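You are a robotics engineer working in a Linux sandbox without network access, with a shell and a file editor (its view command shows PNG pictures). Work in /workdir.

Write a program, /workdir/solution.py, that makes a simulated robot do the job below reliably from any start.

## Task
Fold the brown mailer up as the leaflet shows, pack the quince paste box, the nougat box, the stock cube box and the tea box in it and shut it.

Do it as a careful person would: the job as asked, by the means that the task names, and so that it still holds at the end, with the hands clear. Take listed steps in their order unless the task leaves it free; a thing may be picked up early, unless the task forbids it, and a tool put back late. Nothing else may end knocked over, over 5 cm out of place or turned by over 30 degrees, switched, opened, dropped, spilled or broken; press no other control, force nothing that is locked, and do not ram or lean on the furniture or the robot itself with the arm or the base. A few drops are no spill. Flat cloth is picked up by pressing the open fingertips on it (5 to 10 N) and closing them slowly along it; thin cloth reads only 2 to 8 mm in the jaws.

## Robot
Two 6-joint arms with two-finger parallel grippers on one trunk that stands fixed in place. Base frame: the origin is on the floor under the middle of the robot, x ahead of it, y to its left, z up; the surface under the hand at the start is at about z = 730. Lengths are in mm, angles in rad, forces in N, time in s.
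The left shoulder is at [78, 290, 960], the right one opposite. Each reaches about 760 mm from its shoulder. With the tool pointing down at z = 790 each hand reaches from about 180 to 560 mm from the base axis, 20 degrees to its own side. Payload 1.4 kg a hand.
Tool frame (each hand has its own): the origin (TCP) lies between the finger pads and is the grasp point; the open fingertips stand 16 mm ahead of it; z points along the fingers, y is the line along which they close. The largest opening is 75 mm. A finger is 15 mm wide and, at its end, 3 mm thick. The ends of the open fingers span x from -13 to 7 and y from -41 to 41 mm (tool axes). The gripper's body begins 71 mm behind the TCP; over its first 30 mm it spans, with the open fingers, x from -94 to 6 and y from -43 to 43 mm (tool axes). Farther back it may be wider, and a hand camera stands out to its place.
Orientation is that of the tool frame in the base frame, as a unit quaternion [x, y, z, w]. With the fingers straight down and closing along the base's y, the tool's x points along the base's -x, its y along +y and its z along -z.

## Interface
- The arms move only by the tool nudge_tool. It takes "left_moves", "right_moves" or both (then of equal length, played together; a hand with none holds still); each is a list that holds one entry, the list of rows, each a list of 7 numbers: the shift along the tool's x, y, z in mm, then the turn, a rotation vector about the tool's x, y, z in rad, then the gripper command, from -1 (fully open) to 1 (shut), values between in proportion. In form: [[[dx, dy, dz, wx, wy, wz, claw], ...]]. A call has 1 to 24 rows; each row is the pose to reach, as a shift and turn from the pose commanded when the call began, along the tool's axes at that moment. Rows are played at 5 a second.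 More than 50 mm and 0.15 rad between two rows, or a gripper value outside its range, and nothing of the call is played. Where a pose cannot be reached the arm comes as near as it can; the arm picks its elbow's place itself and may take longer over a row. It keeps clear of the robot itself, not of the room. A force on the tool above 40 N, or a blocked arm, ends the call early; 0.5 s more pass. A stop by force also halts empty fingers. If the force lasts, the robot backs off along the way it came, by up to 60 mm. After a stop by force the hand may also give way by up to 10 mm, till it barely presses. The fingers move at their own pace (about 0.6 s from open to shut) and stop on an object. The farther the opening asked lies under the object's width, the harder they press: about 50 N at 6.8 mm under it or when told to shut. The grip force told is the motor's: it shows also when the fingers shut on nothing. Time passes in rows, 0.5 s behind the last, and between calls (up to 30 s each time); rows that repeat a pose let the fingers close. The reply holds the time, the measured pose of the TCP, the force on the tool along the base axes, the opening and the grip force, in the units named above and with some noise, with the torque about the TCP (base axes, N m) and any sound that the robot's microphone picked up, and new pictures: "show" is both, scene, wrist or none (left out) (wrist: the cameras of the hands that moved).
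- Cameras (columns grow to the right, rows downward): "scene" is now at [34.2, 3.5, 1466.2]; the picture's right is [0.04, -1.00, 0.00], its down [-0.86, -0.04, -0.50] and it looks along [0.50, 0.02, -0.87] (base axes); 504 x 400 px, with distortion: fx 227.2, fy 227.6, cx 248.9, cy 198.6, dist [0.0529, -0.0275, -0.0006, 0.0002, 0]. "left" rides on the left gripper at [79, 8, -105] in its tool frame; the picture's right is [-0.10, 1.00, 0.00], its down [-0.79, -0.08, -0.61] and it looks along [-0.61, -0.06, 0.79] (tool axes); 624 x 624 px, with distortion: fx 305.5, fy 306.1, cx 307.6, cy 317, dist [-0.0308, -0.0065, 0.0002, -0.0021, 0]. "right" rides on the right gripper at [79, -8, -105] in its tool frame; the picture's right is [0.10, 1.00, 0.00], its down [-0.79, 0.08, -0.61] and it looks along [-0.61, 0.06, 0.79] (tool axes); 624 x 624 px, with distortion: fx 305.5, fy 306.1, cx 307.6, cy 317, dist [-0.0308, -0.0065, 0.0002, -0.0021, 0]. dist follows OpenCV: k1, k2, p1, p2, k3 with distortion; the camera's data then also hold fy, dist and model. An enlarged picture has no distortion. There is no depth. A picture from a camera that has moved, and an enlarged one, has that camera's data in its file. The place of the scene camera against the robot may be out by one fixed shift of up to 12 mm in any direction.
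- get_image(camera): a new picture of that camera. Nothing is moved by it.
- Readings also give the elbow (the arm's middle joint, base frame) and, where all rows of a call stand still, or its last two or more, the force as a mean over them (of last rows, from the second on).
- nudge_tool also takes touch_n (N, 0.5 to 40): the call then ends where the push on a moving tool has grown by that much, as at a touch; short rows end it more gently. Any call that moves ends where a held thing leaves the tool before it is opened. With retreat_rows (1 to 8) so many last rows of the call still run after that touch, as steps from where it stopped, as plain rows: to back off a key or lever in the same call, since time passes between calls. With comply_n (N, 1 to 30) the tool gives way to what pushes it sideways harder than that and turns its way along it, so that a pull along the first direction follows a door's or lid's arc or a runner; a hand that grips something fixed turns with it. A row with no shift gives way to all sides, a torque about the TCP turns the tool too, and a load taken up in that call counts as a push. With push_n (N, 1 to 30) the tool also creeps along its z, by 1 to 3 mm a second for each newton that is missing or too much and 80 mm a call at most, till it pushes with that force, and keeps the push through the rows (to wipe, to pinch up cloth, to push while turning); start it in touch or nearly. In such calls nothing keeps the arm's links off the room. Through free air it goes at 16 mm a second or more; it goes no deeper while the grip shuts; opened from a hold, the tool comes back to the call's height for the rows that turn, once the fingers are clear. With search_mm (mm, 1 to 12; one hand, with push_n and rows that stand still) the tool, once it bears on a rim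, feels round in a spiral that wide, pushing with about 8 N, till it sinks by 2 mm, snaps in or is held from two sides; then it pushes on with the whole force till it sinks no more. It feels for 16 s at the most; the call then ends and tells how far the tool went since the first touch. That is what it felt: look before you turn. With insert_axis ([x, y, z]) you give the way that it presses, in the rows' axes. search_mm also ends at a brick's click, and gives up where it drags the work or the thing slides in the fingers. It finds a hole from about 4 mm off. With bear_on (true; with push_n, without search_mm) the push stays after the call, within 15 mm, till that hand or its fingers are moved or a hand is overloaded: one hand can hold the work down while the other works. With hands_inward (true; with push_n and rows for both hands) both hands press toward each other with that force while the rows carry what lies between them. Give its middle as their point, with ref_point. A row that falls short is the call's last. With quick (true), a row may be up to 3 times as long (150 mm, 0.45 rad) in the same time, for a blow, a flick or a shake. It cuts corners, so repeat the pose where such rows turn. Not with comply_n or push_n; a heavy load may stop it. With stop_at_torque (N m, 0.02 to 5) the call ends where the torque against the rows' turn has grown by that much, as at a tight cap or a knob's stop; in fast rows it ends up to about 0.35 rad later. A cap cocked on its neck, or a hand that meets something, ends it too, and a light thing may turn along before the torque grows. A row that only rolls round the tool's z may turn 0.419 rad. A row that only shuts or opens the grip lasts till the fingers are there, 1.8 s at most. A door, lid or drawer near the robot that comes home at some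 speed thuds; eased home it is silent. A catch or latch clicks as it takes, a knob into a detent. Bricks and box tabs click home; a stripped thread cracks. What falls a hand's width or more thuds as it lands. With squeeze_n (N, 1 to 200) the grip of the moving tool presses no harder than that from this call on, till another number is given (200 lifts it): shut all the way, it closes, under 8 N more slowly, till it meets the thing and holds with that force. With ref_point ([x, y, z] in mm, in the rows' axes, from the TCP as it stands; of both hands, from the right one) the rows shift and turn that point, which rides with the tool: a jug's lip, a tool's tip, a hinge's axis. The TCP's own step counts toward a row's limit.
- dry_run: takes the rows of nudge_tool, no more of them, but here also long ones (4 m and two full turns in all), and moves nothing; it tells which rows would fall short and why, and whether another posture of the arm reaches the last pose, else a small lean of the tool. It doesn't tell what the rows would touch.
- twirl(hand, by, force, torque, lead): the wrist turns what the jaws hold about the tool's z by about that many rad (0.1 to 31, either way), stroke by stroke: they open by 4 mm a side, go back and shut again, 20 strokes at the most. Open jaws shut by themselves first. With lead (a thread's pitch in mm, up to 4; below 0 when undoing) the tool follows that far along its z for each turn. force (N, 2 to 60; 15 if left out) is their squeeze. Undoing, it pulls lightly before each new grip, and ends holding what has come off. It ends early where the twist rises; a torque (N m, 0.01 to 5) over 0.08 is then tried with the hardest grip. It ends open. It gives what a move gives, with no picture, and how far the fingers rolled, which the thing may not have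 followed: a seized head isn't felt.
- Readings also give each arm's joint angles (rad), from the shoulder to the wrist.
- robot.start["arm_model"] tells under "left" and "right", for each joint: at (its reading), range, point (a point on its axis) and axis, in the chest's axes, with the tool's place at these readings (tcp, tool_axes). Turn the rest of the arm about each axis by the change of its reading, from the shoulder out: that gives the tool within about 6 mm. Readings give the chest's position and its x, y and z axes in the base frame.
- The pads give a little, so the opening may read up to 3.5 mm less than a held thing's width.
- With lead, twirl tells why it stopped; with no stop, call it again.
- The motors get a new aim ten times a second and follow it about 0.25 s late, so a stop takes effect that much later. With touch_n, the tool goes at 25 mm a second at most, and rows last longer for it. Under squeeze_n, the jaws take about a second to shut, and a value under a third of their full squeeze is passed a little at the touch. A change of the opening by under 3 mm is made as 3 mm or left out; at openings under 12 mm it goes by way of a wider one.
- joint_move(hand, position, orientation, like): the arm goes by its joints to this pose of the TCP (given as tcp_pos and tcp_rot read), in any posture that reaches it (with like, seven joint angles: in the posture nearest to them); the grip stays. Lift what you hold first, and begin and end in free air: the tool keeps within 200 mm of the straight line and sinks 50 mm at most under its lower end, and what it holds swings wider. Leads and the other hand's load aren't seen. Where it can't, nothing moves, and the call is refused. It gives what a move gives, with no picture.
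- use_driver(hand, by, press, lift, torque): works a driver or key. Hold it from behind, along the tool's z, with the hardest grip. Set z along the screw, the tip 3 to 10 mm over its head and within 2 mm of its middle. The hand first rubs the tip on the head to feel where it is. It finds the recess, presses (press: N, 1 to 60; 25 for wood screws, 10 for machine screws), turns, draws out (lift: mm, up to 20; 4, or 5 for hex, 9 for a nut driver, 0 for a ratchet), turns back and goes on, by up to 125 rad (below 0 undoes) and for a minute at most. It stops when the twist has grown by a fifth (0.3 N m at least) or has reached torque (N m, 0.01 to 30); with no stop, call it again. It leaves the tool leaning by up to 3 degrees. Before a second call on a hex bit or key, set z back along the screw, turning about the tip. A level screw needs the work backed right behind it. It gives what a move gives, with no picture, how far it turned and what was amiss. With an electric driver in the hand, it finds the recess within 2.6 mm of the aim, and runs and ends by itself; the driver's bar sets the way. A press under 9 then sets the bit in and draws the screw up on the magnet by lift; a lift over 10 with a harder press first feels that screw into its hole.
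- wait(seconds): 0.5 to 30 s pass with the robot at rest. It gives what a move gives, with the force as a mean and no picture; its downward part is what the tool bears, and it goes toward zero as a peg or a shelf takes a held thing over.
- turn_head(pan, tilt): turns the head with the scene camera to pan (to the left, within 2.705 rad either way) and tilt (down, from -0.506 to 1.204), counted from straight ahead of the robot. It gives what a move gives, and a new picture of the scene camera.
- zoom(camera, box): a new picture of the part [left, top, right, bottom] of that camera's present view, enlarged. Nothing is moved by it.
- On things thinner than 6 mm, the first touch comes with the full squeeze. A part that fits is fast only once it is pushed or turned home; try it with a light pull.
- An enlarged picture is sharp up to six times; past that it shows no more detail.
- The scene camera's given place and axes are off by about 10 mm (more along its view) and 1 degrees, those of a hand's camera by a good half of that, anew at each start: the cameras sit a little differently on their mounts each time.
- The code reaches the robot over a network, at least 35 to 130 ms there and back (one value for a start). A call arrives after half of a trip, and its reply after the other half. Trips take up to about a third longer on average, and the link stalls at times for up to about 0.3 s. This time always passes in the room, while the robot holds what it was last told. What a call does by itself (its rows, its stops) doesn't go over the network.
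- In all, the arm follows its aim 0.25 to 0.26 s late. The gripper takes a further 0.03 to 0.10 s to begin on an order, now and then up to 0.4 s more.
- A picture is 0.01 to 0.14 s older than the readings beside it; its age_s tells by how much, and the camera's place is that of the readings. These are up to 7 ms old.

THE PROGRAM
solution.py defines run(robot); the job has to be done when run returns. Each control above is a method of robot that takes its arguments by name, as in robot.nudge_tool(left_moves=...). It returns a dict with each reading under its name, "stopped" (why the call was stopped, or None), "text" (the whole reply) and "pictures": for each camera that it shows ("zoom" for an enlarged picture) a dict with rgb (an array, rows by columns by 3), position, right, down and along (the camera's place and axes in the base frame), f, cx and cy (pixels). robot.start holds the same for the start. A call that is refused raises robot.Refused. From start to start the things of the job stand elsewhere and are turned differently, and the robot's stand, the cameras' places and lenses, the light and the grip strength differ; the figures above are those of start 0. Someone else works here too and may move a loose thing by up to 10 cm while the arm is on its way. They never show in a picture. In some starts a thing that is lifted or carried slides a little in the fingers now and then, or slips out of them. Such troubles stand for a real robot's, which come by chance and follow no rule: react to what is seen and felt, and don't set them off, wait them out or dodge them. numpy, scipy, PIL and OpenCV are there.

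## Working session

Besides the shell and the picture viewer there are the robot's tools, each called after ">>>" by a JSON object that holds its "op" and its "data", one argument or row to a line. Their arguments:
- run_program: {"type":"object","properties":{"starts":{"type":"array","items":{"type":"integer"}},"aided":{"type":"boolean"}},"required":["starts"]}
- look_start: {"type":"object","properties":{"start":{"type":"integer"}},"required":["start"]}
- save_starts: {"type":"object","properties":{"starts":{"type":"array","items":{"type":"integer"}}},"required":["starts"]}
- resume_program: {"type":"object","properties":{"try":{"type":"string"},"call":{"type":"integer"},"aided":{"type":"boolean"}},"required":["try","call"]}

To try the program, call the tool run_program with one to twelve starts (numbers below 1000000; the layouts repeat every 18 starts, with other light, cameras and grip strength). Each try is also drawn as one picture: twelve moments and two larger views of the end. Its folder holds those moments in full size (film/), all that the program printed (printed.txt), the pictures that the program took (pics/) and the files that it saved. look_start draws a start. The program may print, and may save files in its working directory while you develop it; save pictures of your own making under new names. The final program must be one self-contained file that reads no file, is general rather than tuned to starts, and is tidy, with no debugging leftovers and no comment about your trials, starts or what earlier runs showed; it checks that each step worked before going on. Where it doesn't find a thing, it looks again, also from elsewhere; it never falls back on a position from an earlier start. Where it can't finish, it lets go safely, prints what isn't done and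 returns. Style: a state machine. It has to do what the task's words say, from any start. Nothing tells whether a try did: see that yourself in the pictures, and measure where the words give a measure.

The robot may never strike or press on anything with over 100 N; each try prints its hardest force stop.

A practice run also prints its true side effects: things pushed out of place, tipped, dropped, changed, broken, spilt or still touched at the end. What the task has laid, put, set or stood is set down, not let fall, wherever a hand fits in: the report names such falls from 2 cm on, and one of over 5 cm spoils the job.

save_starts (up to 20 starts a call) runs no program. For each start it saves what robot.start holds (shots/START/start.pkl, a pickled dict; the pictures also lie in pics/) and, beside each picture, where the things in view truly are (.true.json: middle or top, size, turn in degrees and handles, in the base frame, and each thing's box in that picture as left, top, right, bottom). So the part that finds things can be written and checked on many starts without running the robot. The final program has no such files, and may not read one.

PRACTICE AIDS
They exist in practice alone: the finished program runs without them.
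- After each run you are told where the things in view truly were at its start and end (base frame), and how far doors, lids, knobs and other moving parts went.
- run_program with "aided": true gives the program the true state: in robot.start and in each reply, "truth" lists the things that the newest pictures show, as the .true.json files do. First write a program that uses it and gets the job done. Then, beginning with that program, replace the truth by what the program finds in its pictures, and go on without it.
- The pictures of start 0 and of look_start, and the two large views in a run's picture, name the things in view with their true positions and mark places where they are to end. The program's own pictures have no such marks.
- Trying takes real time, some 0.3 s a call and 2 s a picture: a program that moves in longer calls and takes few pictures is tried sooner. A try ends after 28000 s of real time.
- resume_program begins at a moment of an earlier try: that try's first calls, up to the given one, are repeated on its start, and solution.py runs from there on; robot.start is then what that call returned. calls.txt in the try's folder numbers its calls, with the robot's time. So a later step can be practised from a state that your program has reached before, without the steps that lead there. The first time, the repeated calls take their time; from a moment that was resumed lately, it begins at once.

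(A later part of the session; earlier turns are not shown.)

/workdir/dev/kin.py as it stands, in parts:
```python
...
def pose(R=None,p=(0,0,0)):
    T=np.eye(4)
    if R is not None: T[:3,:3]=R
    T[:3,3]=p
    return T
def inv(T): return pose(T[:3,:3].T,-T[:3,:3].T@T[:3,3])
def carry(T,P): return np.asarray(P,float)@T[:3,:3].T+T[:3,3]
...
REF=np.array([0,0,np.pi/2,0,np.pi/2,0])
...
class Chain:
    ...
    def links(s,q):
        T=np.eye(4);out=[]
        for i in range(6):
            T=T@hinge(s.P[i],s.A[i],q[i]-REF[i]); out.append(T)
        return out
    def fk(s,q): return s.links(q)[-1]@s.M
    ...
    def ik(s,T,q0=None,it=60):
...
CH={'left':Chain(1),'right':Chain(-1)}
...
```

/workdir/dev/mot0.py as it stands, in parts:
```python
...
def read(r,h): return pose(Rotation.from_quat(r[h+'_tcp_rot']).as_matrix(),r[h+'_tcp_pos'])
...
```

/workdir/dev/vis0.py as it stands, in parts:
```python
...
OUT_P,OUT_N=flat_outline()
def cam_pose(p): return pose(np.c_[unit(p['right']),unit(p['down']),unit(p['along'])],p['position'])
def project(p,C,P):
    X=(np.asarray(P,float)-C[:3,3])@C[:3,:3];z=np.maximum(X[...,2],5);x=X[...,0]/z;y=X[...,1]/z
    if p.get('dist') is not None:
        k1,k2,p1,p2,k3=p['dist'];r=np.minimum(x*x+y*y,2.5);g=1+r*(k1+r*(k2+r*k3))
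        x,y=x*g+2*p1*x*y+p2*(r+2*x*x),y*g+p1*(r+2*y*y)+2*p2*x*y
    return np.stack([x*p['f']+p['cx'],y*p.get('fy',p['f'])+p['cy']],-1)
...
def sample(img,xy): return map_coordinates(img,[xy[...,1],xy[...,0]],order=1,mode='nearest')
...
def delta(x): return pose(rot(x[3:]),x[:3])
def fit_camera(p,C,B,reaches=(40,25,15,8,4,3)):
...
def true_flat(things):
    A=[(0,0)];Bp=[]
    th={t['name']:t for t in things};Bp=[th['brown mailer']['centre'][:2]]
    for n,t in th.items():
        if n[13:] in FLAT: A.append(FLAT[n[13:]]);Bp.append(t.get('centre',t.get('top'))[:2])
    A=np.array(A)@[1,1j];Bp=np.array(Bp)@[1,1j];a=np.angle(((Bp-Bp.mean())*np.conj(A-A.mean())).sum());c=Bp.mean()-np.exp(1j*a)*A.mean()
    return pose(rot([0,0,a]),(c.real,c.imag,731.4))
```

```bash
cd /workdir/dev; cat > /tmp/t3.py <<'E'
for f in ['kin','mot0','vis0']: exec(open(f'/workdir/dev/{f}.py').read())
D=pickle.load(open('/tmp/cal.pkl','rb'))
def grav(h,q):
    ch=CH[h];L=ch.links(q);y=300*ch.side
    com=[(70,y,940),(80,y,1092),(210,y,1278),(385,y,1330),(410,y,1284),(490,y,1280)];m=[.15,1.47,.98,.46,.35,.75]
    t=np.zeros(6)
    for i in range(6):
        a=L[i][:3,:3]@ch.A[i];p=carry(L[i],ch.P[i])
        for j in range(i,6): t[i]+=a@np.cross(carry(L[j],com[j])-p,[0,0,-9.81*m[j]])/1000
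    return t
for key,L in D.items():
    h=key[1];Ks=[inv(d['T'])@d['C0'] for d in L];K=pose(Rotation.from_matrix([k[:3,:3] for k in Ks]).mean().as_matrix(),np.mean([k[:3,3] for k in Ks],0))
    if key[0]==11: print(np.round(K,4).tolist())
    for d in L: d['q']=CH[h].ik(d['C0']@inv(K),d['q'])[0]
    G=[grav(h,d['q']) for d in L];O=pose(None,(60,300*CH[h].side,919))
    for mode in ['','f','fd','fdl','fs']:
        def cams(x):
            o=[]
            for d,g in zip(L,G):
                q=d['q']+np.r_[0,x[1:5],0]
                if 'f' in mode: q=q+np.r_[0,x[12:16],0]*g
                if 'l' in mode: q=q+x[17:23]*np.tanh(g/.05)*[0,0,0,1,1,1]
                if 'd' in mode: q=q+x[23:29]*np.clip((d['q']-d['qc'])/.005,-1,1)
                if 's' in mode: q=q+x[23:29]*(d['q']-REF-[0,.7,0,.7,0,0])
                T=O@delta(x[29:35]*[1000,1000,1000,1,1,1])@inv(O)@CH[h].fk(q)
                o.append(T@K@delta(x[6:12]*[1000,1000,1000,1,1,1]))
            return o
        def f(x): return np.concatenate([((project(d['p'],C,d['P'][::3])-d['e'][::3])*d['n'][::3]).sum(1) for d,C in zip(L,cams(x))]+[x*10])
        r=least_squares(f,np.zeros(35));e=r.fun[:-35]
        print(key,mode,'px',np.sqrt((e**2).mean()).round(3),end=' ')
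        if mode in('fd','fs'):print('\n   off',np.degrees(r.x[1:5]),'cam',r.x[6:9]*1000,np.degrees(r.x[9:12]),'base',r.x[29:32]*1000,np.degrees(r.x[32:35]),'\n   flex',np.degrees(r.x[12:16]),'dir',np.degrees(r.x[23:29]))
    print()
E
python3 /tmp/t3.py
```

```text
[[-0.0989, -0.7867, -0.6094, 79.7944], [0.9951, -0.0778, -0.061, 8.0115], [0.0005, -0.6124, 0.7906, -105.3129], [0.0, 0.0, 0.0, 1.0]]
(11, 'left')  px 1.096 (11, 'left') f px 0.844 (11, 'left') fd px 0.684 
   off [-0.12  0.49  1.04 -0.72] cam [ 7.62  1.7  -4.27] [0.03 0.02 0.12] base [ 8.79 -1.46  0.58] [ 0.08 -0.82  0.3 ] 
   flex [0.07 0.   0.71 0.86] dir [ 0.11  0.06 -0.01 -0.02  0.09  0.12]
(11, 'left') fdl px 0.661 (11, 'left') fs px 0.821 
   off [-0.17  0.52  1.45 -0.75] cam [ 7.53  2.48 -4.72] [-0.02  0.    0.17] base [ 8.09 -1.24 -1.95] [-0.05 -1.03  0.24] 
   flex [ 0.08 -0.05  0.52  0.61] dir [-0.18 -0.52 -0.26 -0.32 -0.34 -0.05]

[[0.0967, -0.7868, -0.6095, 79.2084], [0.9953, 0.0768, 0.0588, -8.1899], [0.0005, -0.6124, 0.7906, -104.0448], [0.0, 0.0, 0.0, 1.0]]
(11, 'right')  px 1.113 (11, 'right') f px 0.759 (11, 'right') fd px 0.735 
   off [-0.91  0.71  1.16 -1.12] cam [-12.21   2.88  11.14] [-0.74  2.08 -1.84] base [ 6.92  1.53 -2.65] [ 0.2  -0.78 -0.18] 
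   flex [0.09 0.01 0.52 1.28] dir [0.05 0.02 0.03 0.01 0.01 0.07]
(11, 'right') fdl px 0.72 (11, 'right') fs px 0.729 
   off [-1.46  1.51  0.74 -1.13] cam [-12.15   2.89  10.54] [-0.8   2.06 -1.84] base [ 6.46  1.   -1.39] [ 0.14 -0.71 -0.07] 
   flex [ 0.16 -0.15  0.83  1.03] dir [-0.19 -0.88 -0.14  0.29 -0.13  0.04]

(14, 'left')  px 1.072 (14, 'left') f px 0.842 (14, 'left') fd px 0.614 
   off [-0.67  0.88  5.6   0.69] cam [-2.5   1.87 -6.06] [ 0.86  0.39 -0.33] base [28.92 -0.4  -4.24] [ 0.09 -0.65 -0.25] 
   flex [0.08 0.01 0.51 0.86] dir [0.21 0.08 0.02 0.04 0.05 0.04]
(14, 'left') fdl px 0.587 (14, 'left') fs px 0.781 
   off [-2.83  1.22  6.17  0.71] cam [-1.95  2.9  -6.11] [ 0.94  0.3  -0.36] base [27.93 -1.26 -7.19] [ 0.17 -0.7  -0.35] 
   flex [ 0.26 -0.09  0.19  0.6 ] dir [-0.25 -1.73 -0.28 -0.53 -0.15 -0.07]

(14, 'right')  px 0.988 (14, 'right') f px 0.785 (14, 'right') fd px 0.562 
   off [ 0.2   0.1   0.17 -1.06] cam [ 6.23  3.5  -6.33] [-0.05 -2.47  2.84] base [ 2.79 -3.92 -3.42] [ 0.19 -1.76 -0.24] 
   flex [0.07 0.04 0.42 1.35] dir [ 0.2   0.02 -0.01 -0.   -0.04  0.09]
(14, 'right') fdl px 0.516 (14, 'right') fs px 0.767 
   off [-1.2   0.69 -0.13 -1.09] cam [ 5.87  3.4  -6.02] [-0.01 -2.38  2.76] base [ 1.36 -3.92 -1.67] [-0.03 -1.49 -0.28] 
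   flex [ 0.19 -0.09  0.64  0.2 ] dir [-0.12 -0.98  0.1   0.32 -0.46 -0.07]

(10, 'left')  px 1.077 (10, 'left') f px 0.773 (10, 'left') fd px 0.646 
   off [-0.03  1.33 -0.12 -0.93] cam [ 7.04 -0.4  12.24] [ 0.28 -1.8   2.46] base [ 7.72 -2.86 -0.42] [-0.19 -1.54  0.34] 
   flex [0.08 0.   0.56 0.79] dir [ 0.14  0.02 -0.    0.06  0.07  0.08]
(10, 'left') fdl px 0.594 (10, 'left') fs px 0.754 
   off [-0.25  1.06  0.06 -0.98] cam [ 6.99 -0.33 12.25] [ 0.19 -1.8   2.49] base [ 6.08 -2.43 -0.38] [-0.21 -1.67  0.29] 
   flex [ 0.15 -0.05  0.57  0.15] dir [-0.23 -0.75  0.03 -0.05 -0.56 -0.04]

(10, 'right')  px 0.983 (10, 'right') f px 0.701 (10, 'right') fd px 0.671 
   off [-1.14  1.15  3.15 -0.77] cam [-2.52  2.05 12.31] [ 0.28  0.67 -0.57] base [17.55  1.7  -3.1 ] [-0.31 -0.78 -0.19] 
   flex [ 0.09 -0.01  0.53  0.92] dir [ 0.09  0.02  0.01 -0.01  0.08  0.03]
(10, 'right') fdl px 0.665 (10, 'right') fs px 0.669 
   off [-1.79  0.89  3.29 -0.78] cam [-2.64  2.09 12.48] [ 0.29  0.72 -0.59] base [16.09  1.11 -2.95] [-0.29 -0.83 -0.12] 
   flex [ 0.18 -0.03  0.37  0.58] dir [-0.27 -0.84  0.02 -0.07 -0.31  0.  ]
```

```bash
cd /workdir/dev; cat > /tmp/t4.py <<'E'
for f in ['kin','mot0','vis0']: exec(open(f'/workdir/dev/{f}.py').read())
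rows=[]
for s in (11,14,10):
    B,out=pickle.load(open(f'/workdir/runs/005_start{s}/out.pkl','rb'));row=[]
    for h in CH:
        ims=[o[1]['pictures'][h]['rgb'] for o in out if o[0]==h and o[1][h+'_gripper_width']>70][:6]
        m=np.max(ims,0); row.append(cv2.resize(m[230:400,150:470],None,fx=2.5,fy=2.5,interpolation=cv2.INTER_CUBIC))
    rows.append(np.hstack(row))
cv2.imwrite('/tmp/a.png',np.vstack(rows[:2])[...,::-1])
E
python3 /tmp/t4.py
```

```text
(no output)
```

View /tmp/a.png

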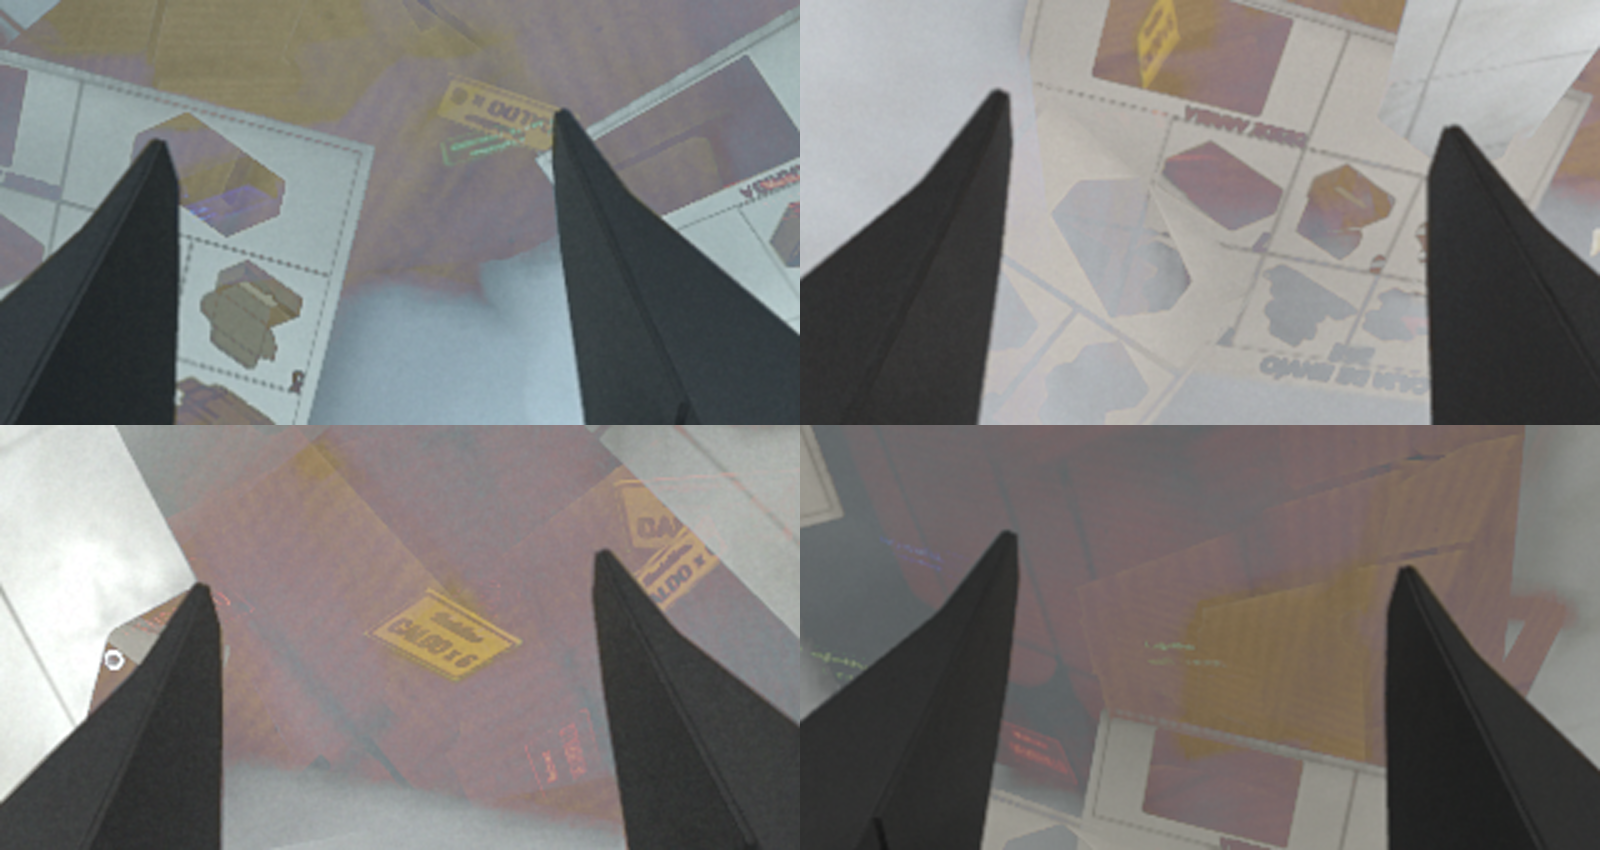

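```bash
cd /workdir/dev; cat > a_math.py <<'E'
import math

import cv2
import numpy as np
from scipy.ndimage import map_coordinates
from scipy.optimize import least_squares
from scipy.spatial.transform import Rotation

TABLE = 730.0
UP = np.array([0.0, 0.0, 1.0])
DOWN = np.diag([-1.0, 1.0, -1.0])
SIDE = {"left": 1, "right": -1}
OTHER = {"left": "right", "right": "left"}


# ---------------------------------------------------------------- geometry

def unit(v):
    v = np.asarray(v, float)
    return v / np.linalg.norm(v)


def rot(v):
    """Rotation matrix of a rotation vector."""
    return cv2.Rodrigues(np.array(v, float))[0]


def log(R):
    """Rotation vector of a rotation matrix."""
    w = np.array([R[2, 1] - R[1, 2], R[0, 2] - R[2, 0], R[1, 0] - R[0, 1]]) / 2
    s, c = math.sqrt(w @ w), (R[0, 0] + R[1, 1] + R[2, 2] - 1) / 2
    if c < -0.9:
        return Rotation.from_matrix(R).as_rotvec()
    return w if s < 1e-9 else w * (math.atan2(s, c) / s)


def pose(R=None, p=(0, 0, 0)):
    T = np.eye(4)
    if R is not None:
        T[:3, :3] = R
    T[:3, 3] = p
    return T


def inv(T):
    return pose(T[:3, :3].T, -T[:3, :3].T @ T[:3, 3])


def carry(T, P):
    return np.asarray(P, float) @ T[:3, :3].T + T[:3, 3]


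def twist(x):
    return pose(rot(x[3:]), x[:3])


def hinge(point, axis, angle):
    R = rot(axis * angle)
    return pose(R, point - R @ point)


def shifted(T, d):
    return pose(T[:3, :3], T[:3, 3] + d)


def blend(A, B, t):
    return pose(rot(log(B[:3, :3] @ A[:3, :3].T) * t) @ A[:3, :3], A[:3, 3] * (1 - t) + B[:3, 3] * t)


def gap(A, B):
    """Distance and angle between two poses."""
    return np.linalg.norm(A[:3, 3] - B[:3, 3]), np.linalg.norm(log(A[:3, :3].T @ B[:3, :3]))


def axes(z, x=None, y=None):
    """Orientation with this z axis and, as nearly as possible, this x or y axis."""
    z = unit(z)
    if x is None:
        x = np.cross(y, z)
    x = unit(x - z * np.dot(x, z))
    return np.c_[x, np.cross(z, x), z]


def flat_pose(x, y, yaw, z):
    return pose(rot([0, 0, yaw]), (x, y, z))


def yaw_of(T):
    return math.atan2(T[1, 0], T[0, 0])


def wrap(a):
    return (a + math.pi) % (2 * math.pi) - math.pi


def cosd(a):
    return math.cos(math.radians(a))


def sind(a):
    return math.sin(math.radians(a))

E
cat > b_arm.py <<'E'

# ---------------------------------------------------------------- one arm

JOINTS = [0, 1, 3, 4, 5, 6]
REST = np.array([0, 0, np.pi / 2, 0, np.pi / 2, 0])
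LINK_MASS = np.array([0.15, 1.47, 0.98, 0.46, 0.35, 0.75])
LINK_CENTRE = np.array([[10, 0, 21], [20, 0, 173], [150, 0, 359], [325, 0, 411], [350, 0, 365], [430, 0, 361.0]])
FLEX = np.radians([0, 0.08, 0, 0.52, 0.9, 0])       # give of each joint under gravity, per N m
FRICTION = np.radians([0.25, 0.55, 0.55, 0.45, 0.5, 0.25])   # how far each joint trails its aim


def read_pose(reply, hand):
    return pose(Rotation.from_quat(reply[hand + "_tcp_rot"]).as_matrix(), reply[hand + "_tcp_pos"])


def camera_pose(picture):
    return pose(np.c_[unit(picture["right"]), unit(picture["down"]), unit(picture["along"])], picture["position"])


class Arm:
    """Kinematics of an arm as its motors read it, and as it truly is once calibrated."""

    def __init__(self, hand, start):
        self.hand, self.side = hand, SIDE[hand]
        model = start["arm_model"][hand]
        chest = pose(np.array(start["chest axes"]).T.round(), np.round(start["chest position"]))
        at = np.array(model["at"])[JOINTS]
        self.low, self.high = np.array(model["range"])[JOINTS].T
        self.points = carry(chest, np.array(model["point"])[JOINTS])
        self.axes = np.array([unit(a) for a in np.array(model["axis"])[JOINTS]])
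        self.tip = chest @ pose(axes(model["tool_axes"][2], x=np.array(model["tool_axes"][0])), model["tcp"])
        links = self.links(2 * REST - at)
        self.points = np.array([carry(L, p) for L, p in zip(links, self.points)])
        self.axes = np.array([(L[:3, :3] @ a).round() for L, a in zip(links, self.axes)])
        self.tip = links[-1] @ self.tip
        self.tip[:3, :3] = self.tip[:3, :3].round()
        self.root = pose(None, self.points[0])
        self.mount = inv(self.nominal(at)) @ camera_pose(start["pictures"][hand])
        self.set_errors(np.zeros(22))
        self.q = at                                 # the joints as wanted
        self.aim = read_pose(start, hand)           # the pose last commanded
        self.lead = np.zeros(6)                     # the way each joint last went, -1 to 1
        self.bias = np.zeros(3)
        self.opening = float(np.clip(start[hand + "_gripper_width"], 0, 75))

    def set_errors(self, x):
        self.errors = np.array(x)
        self.base = self.root @ twist(x[0:6]) @ inv(self.root)
        self.offset = np.r_[0, x[6:10], 0]
        self.flange = twist(x[10:16])
        self.lens = self.mount @ twist(x[16:22])

    def links(self, q):
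        T, out = np.eye(4), []
        for point, axis, angle in zip(self.points, self.axes, q - REST):
            T = T @ hinge(point, axis, angle)
            out.append(T)
        return out

    def nominal(self, q):
        return self.links(q)[-1] @ self.tip

    def sag(self, q):
        L = np.array(self.links(q))
        R, t = L[:, :3, :3], L[:, :3, 3]
        centre = np.einsum("nij,nj->ni", R, LINK_CENTRE + self.points[0]) + t
        point, axis = np.einsum("nij,nj->ni", R, self.points) + t, np.einsum("nij,nj->ni", R, self.axes)
        weight = LINK_MASS * 9.81e-3
        lever = np.cumsum((centre * weight[:, None])[::-1], 0)[::-1] - point * np.cumsum(weight[::-1])[::-1, None]
        return FLEX * (axis[:, 1] * lever[:, 0] - axis[:, 0] * lever[:, 1])

    def tool(self, q=None):
        q = self.q if q is None else q
        return self.base @ self.nominal(q + self.offset + self.sag(q)) @ self.flange

    def descend(self, goal, q, steps=40):
        """Joints that bring the nominal chain to the goal, and the miss in mm."""
        scale = np.array([1, 1, 1, 200, 200, 200.0])
        for _ in range(steps):
            L = np.array(self.links(q))
            T = L[-1] @ self.tip
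            miss = np.r_[goal[:3, 3] - T[:3, 3], log(goal[:3, :3] @ T[:3, :3].T)] * scale
            if np.abs(miss).max() < 0.02:
                break
            axis = np.einsum("nij,nj->ni", L[:, :3, :3], self.axes)
            point = np.einsum("nij,nj->ni", L[:, :3, :3], self.points) + L[:, :3, 3]
            J = np.r_[np.cross(axis, T[:3, 3] - point).T, 200 * axis.T]
            step = np.linalg.solve(J.T @ J + 20 * np.eye(6), J.T @ miss)
            q = np.clip(q + step * min(1, 0.4 / np.abs(step).max()), self.low + 0.03, self.high - 0.03)
        return q, np.linalg.norm(miss)

    def solve(self, T, q=None):
        """Joint readings at which the tool truly has the pose T, and the miss in mm."""
        goal = inv(self.base) @ T @ inv(self.flange)
        if q is None:
            wrist = carry(goal, (-44, 0, -166)) - self.points[0]
            turn = -self.side * math.atan2(wrist[1], wrist[0])
            q = np.array([turn, 0.6, 1.5, 0.6, 1.57, 0])
            q[5] = min(np.linspace(-1.8, 1.8, 5), key=lambda r: gap(self.nominal(np.r_[q[:5], r]), goal)[1])
        else:
            q = q + self.offset
        bent, miss = self.descend(goal, q)
        q = bent - self.offset - self.sag(bent - self.offset)
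        return q, miss + 200 * np.abs(q - np.clip(q, self.low + 0.02, self.high - 0.02)).sum()

    def read_joints(self, reply):
        q = np.array(reply[self.hand + "_joint angles"])[JOINTS]
        return self.descend(read_pose(reply, self.hand), q, 3)[0] * 0.5 + q * 0.5

    def picture_joints(self, picture, q):
        return self.descend(camera_pose(picture) @ inv(self.mount), q, 5)[0]

E
cat > /tmp/t5.py <<'E'
for f in ['a_math','b_arm']: exec(open(f'/workdir/dev/{f}.py').read())
import pickle,time
np.set_printoptions(precision=2,suppress=True,linewidth=170)
for s in range(0,18,3):
  st=pickle.load(open(f'/workdir/shots/{s}/start.pkl','rb'))
  for h in SIDE:
    a=Arm(h,st);print(s,h,a.mount[:3,3],np.round(a.mount[:3,:3].ravel(),4).tolist(),(inv(a.aim)@a.nominal(a.q))[:3,3], a.tip[:3,3])
t=time.time();q,e=a.solve(pose(DOWN,(400,-100,760)));print(q,e,time.time()-t);t=time.time();q,e=a.solve(pose(DOWN,(410,-100,760)),q);print(time.time()-t,a.tool(q)[:3,3])
E=[]
for s in (11,14,10):
    B,out=pickle.load(open(f'/workdir/runs/005_start{s}/out.pkl','rb'));pq=None
    for o in out[1:]:
        if pq is not None and ph==o[0]:
            E.append(np.degrees(np.array(o[1][o[0]+'_joint angles'])[JOINTS]-o[3])*np.sign(o[3]-pq))
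        pq=o[3];ph=o[0]
    print(np.median(E,0),np.std(E,0));E=[]
E
python3 /tmp/t5.py
```

```text
0 left [  78.8     6.8  -105.22] [-0.0977, -0.7866, -0.6097, 0.9952, -0.0773, -0.0598, -0.0001, -0.6126, 0.7904] [-0.21 -0.01  0.2 ] [ 565.28  299.94 1240.  ]
0 right [  79.47   -7.15 -104.12] [0.097, -0.7865, -0.6099, 0.9953, 0.0766, 0.0594, 0.0001, -0.6128, 0.7903] [-0.09 -0.02 -0.  ] [ 565.3  -300.07 1239.99]
3 left [  80.13    8.62 -105.13] [-0.0979, -0.7873, -0.6087, 0.9952, -0.0775, -0.0597, -0.0002, -0.6117, 0.7912] [ 0.  -0.  -0.2] [ 565.34  299.95 1240.  ]
3 right [  78.48   -8.43 -104.19] [0.097, -0.7874, -0.6088, 0.9953, 0.0766, 0.0595, -0.0002, -0.6117, 0.7911] [ 0.2  -0.11  0.1 ] [ 565.34 -300.   1240.07]
6 left [  78.28    7.7  -105.14] [-0.0972, -0.7864, -0.6101, 0.9953, -0.0775, -0.0586, -0.0013, -0.6128, 0.7902] [-0.1  -0.09  0.2 ] [ 565.23  300.05 1240.08]
6 right [  79.84   -7.55 -104.03] [0.0979, -0.7863, -0.6101, 0.9952, 0.0764, 0.0611, -0.0013, -0.6131, 0.79] [-0.    0.02  0.2 ] [ 565.32 -299.98 1240.02]
9 left [  80.05    8.86 -105.16] [-0.0963, -0.7874, -0.6089, 0.9953, -0.0766, -0.0585, -0.0006, -0.6117, 0.7911] [ 0.1   0.31 -0.  ] [ 565.23  300.03 1239.96]
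9 right [  78.68   -8.5  -104.  ] [0.0987, -0.7874, -0.6085, 0.9951, 0.0777, 0.0609, -0.0008, -0.6115, 0.7913] [-0.1   0.09 -0.  ] [ 565.38 -300.05 1240.04]
12 left [  80.26    7.46 -105.17] [-0.0972, -0.7871, -0.6091, 0.9953, -0.0767, -0.0598, 0.0003, -0.612, 0.7909] [ 0.01 -0.17  0.1 ] [ 565.32  300.04 1239.92]
12 right [  78.38   -7.57 -103.77] [0.0977, -0.7871, -0.609, 0.9952, 0.0773, 0.0597, 0.0002, -0.612, 0.7909] [-0.1  0.2 -0.1] [ 565.43 -300.01 1239.99]
15 left [  79.69    7.05 -105.12] [-0.0993, -0.7869, -0.609, 0.9951, -0.0786, -0.0608, 0.0, -0.6121, 0.7908] [ 0.01  0.11 -0.  ] [ 565.33  300.   1239.94]
15 right [  78.73   -7.43 -104.16] [0.0959, -0.7869, -0.6096, 0.9954, 0.0755, 0.0589, -0.0003, -0.6124, 0.7906] [0.2 0.  0.2] [ 565.28 -299.92 1239.95]
[0.48 0.84 1.52 0.77 1.57 0.48] 0.006432073816039133 0.002674102783203125
0.00054931640625 [ 409.94 -100.03  760.02]
[-0.13 -0.42 -0.28 -0.27 -0.48 -0.32] [0.39 0.44 0.5  0.55 0.54 0.27]
[-0.17 -0.61 -0.35 -0.27 -0.41 -0.32] [0.14 0.26 0.39 0.29 0.13 0.25]
[-0.15 -0.53 -0.38 -0.35 -0.37 -0.35] [13.41  6.18 25.15 26.02 26.63 30.33]
```

```bash
cd /workdir/dev; cat > /tmp/t6.py <<'E'
import pickle,numpy as np
np.set_printoptions(precision=2,suppress=True,linewidth=170)
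for s in (11,14,10):
    B,out=pickle.load(open(f'/workdir/runs/005_start{s}/out.pkl','rb'));n=0
    for i,o in enumerate(out[1:]):
        q=np.array(o[1][o[0]+'_joint angles'])[[0,1,3,4,5,6]]
        ex=[l for l in o[1]['text'].split('\n') if not l.startswith(('left_','right_','time','chest','head','left joints','right joints'))]
        if np.abs(q-o[3]).max()>.03 or ex:
            n+=1
            if n<5: print(s,i,o[0],q,o[3],o[1][o[0]+'_tcp_pos'],o[4][:3,3],ex,[k for k in o[1] if not k.startswith(('left_','right_'))])
E
python3 /tmp/t6.py
```

```text
11 37 right [ 0.75 -0.17  2.9  -0.08  2.   -0.49] [ 0.76 -0.21  2.91 -0.05  2.02 -0.49] [263.2, -232.8, 809.8] [ 261.66 -232.8   815.17] [] ['stopped', 'text', 'time', "right joints allow a turn about the tool's z of", 'chest position', 'chest axes', 'head pan, tilt', 'truth', 'pictures']
10 26 right [ 1.4   0.4   2.55 -0.79  2.6  -1.15] [ 1.42  0.41  2.56 -0.82  2.62 -1.19] [274.8, -9.3, 889.1] [270.94 -10.32 889.34] ["right hand out of reach, approached as far as the arm can: row 11 (row 11: the arm would meet the robot's body; short by 4.0 mm and 0.035 rad)"] ['stopped', 'text', 'time', 'right hand out of reach, approached as far as the arm can', "right joints allow a turn about the tool's z of", 'chest position', 'chest axes', 'head pan, tilt', 'truth', 'pictures']
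10 28 right [ 0.74  0.83  1.16  1.03  2.   -0.91] [ 0.75  0.83  1.16  1.04  2.03 -0.91] [469.7, -62.9, 880.5] [467.1  -61.29 884.81] [] ['stopped', 'text', 'time', "right joints allow a turn about the tool's z of", 'chest position', 'chest axes', 'head pan, tilt', 'truth', 'pictures']
10 29 right [0.91 0.3  1.94 0.95 2.07 1.17] [0.93 0.29 1.93 0.97 2.11 1.19] [278.8, -91.5, 870.4] [277.44 -90.19 875.56] [] ['stopped', 'text', 'time', "right joints allow a turn about the tool's z of", 'chest position', 'chest axes', 'head pan, tilt', 'truth', 'pictures']
10 31 right [ 0.75  0.57  1.6   0.48  1.87 -0.87] [ 0.77  0.58  1.58  0.49  1.91 -0.88] [467.9, -33.5, 885.8] [465.51 -29.72 887.9 ] [] ['stopped', 'text', 'time', "right joints allow a turn about the tool's z of", 'chest position', 'chest axes', 'head pan, tilt', 'truth', 'pictures']
```

```bash
cd /workdir/dev; cat > /tmp/t7.py <<'E'
for f in ['kin','mot0','vis0']: exec(open(f'/workdir/dev/{f}.py').read())
import json
tiles=[]
for s in range(18):
    d=pickle.load(open(f'/workdir/shots/{s}/start.pkl','rb'))
    th=sum([json.load(open(f'/workdir/shots/{s}/pics/000_{c}.true.json'))['things'] for c in ['scene','left','right']],[]);B=true_flat(th)
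    p=d['pictures']['scene'];C,n,e=fit_camera(p,cam_pose(p),B,(10,6,4,3))
    X,Y=np.meshgrid(np.arange(1000,100,-4.),np.arange(700,-700,-4.),indexing='ij')
    xy=project(p,C,np.stack([X,Y,X*0+731],-1)).astype('f4');im=cv2.remap(p['rgb'],xy[...,0],xy[...,1],cv2.INTER_LINEAR)
    L=np.log(cv2.GaussianBlur(p['rgb'],(0,0),.7)+4.)
    def ch(P):
        a=project(p,C,P);v=np.stack([sample(L[...,i],a) for i in range(3)],-1);v=v[v.mean(1)>np.percentile(v.mean(1),30)];return np.median(np.c_[v[:,0]-v[:,1],v[:,1]-v[:,2],v[:,1]],0)
    t=ch(carry(B,OUT_P+OUT_N*15));o=[t,ch(carry(B,OUT_P-OUT_N*15))-t]
    T={t['name']:t for t in th}
    for n in ['quince paste','nougat','stock cube','tea']:
        b=T[n+' box'];g=np.random.uniform(-15,15,(50,3))*[1,1,0]+b['centre']+[0,0,9];o.append(ch(g)-t)
    print(s,*o)
    im=cv2.convertScaleAbs(im,alpha=1.3)
    for x in range(200,1000,100): cv2.line(im,(0,(1000-x)//4),(350,(1000-x)//4),(255,255,0) if x%200==0 else (120,120,0))
    cv2.putText(im,str(s),(3,20),0,.7,(255,0,0),2);tiles.append(im)
tiles+=[tiles[0]*0]*2
cv2.imwrite('/tmp/a.png',np.vstack([np.hstack(tiles[i:i+5]) for i in range(0,20,5)])[...,::-1])
E
python3 /tmp/t7.py
```

```text
0 [0.01 0.05 4.64] [0.2  0.3  0.04] [ 0.04  0.03 -0.8 ] [-0.16 -0.26  0.03] [0.23 0.96 0.29] [-0.22  0.28  0.05]
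1 [0.01 0.04 4.83] [0.19 0.31 0.02] [ 0.52  0.13 -0.1 ] [-0.16 -0.26 -0.13] [0.23 0.97 0.15] [-0.25  0.31  0.11]
2 [-0.04 -0.    4.73] [0.2  0.3  0.01] [ 0.03  0.02 -0.91] [-0.07 -0.13 -0.71] [0.25 0.96 0.17] [ 0.03  0.   -1.05]
3 [-0.02  0.05  4.73] [0.2  0.31 0.01] [ 0.51  0.12 -0.07] [-0.19 -0.26 -0.17] [0.25 1.08 0.28] [-0.28  0.32  0.05]
4 [-0.08 -0.04  4.8 ] [ 0.19  0.3  -0.03] [ 0.56  0.14 -0.24] [ 0.04 -0.   -0.91] [0.25 1.07 0.19] [ 0.04  0.02 -0.98]
5 [-0.04 -0.06  4.57] [0.2  0.3  0.05] [ 0.02 -0.   -0.93] [-0.15 -0.23 -0.04] [0.27 1.08 0.13] [ 0.04 -0.01 -1.22]
6 [-0.1  -0.08  4.96] [0.2  0.3  0.03] [ 0.52  0.14 -0.11] [-0.17 -0.24 -0.21] [0.24 0.88 0.19] [-0.13  0.15 -0.78]
7 [-0.03  0.05  4.47] [0.2  0.31 0.03] [ 0.56  0.13 -0.17] [-0.15 -0.23 -0.37] [ 0.26  1.07 -0.08] [-0.26  0.32  0.14]
8 [-0.08 -0.04  4.69] [ 0.2  0.3 -0. ] [ 0.02 -0.01 -1.11] [-0.13 -0.22 -0.06] [0.25 1.01 0.06] [-0.08  0.13 -0.72]
9 [-0.05 -0.02  4.71] [0.21 0.31 0.01] [ 0.51  0.14 -0.06] [-0.14 -0.24 -0.08] [ 0.26  0.97 -0.34] [-0.26  0.32  0.05]
10 [-0.03  0.02  4.57] [0.2  0.31 0.05] [ 0.04  0.02 -0.76] [ 0.06  0.03 -0.84] [0.24 0.97 0.25] [-0.27  0.33 -0.09]
11 [-0.11 -0.06  4.56] [0.2  0.3  0.05] [ 0.02 -0.01 -1.15] [-0.13 -0.22  0.02] [ 0.06  0.06 -0.93] [ 0.03  0.02 -0.81]
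12 [-0.06 -0.06  4.59] [0.2  0.3  0.03] [ 0.55  0.13 -0.25] [-0.16 -0.26 -0.09] [0.25 0.92 0.22] [-0.29  0.33 -0.01]
13 [-0.04  0.01  4.69] [0.19 0.3  0.05] [ 0.56  0.12 -0.21] [-0.14 -0.23  0.01] [0.24 0.99 0.19] [-0.26  0.31  0.01]
14 [-0.03 -0.    4.56] [0.2  0.3  0.03] [ 0.04  0.03 -1.11] [-0.13 -0.23 -0.07] [0.24 0.93 0.13] [ 0.04  0.01 -0.99]
15 [-0.06 -0.02  4.61] [0.21 0.31 0.01] [ 0.54  0.14 -0.13] [-0.13 -0.23  0.  ] [0.25 0.99 0.2 ] [-0.26  0.32  0.05]
16 [-0.03 -0.    4.53] [0.2  0.3  0.02] [ 0.41  0.1  -0.6 ] [-0.06 -0.14 -0.45] [0.25 1.09 0.22] [ 0.03  0.01 -1.23]
17 [-0.07  0.01  4.81] [0.2  0.31 0.02] [ 0.05  0.02 -1.07] [-0.19 -0.27 -0.06] [0.26 1.15 0.1 ] [-0.24  0.3   0.15]
```

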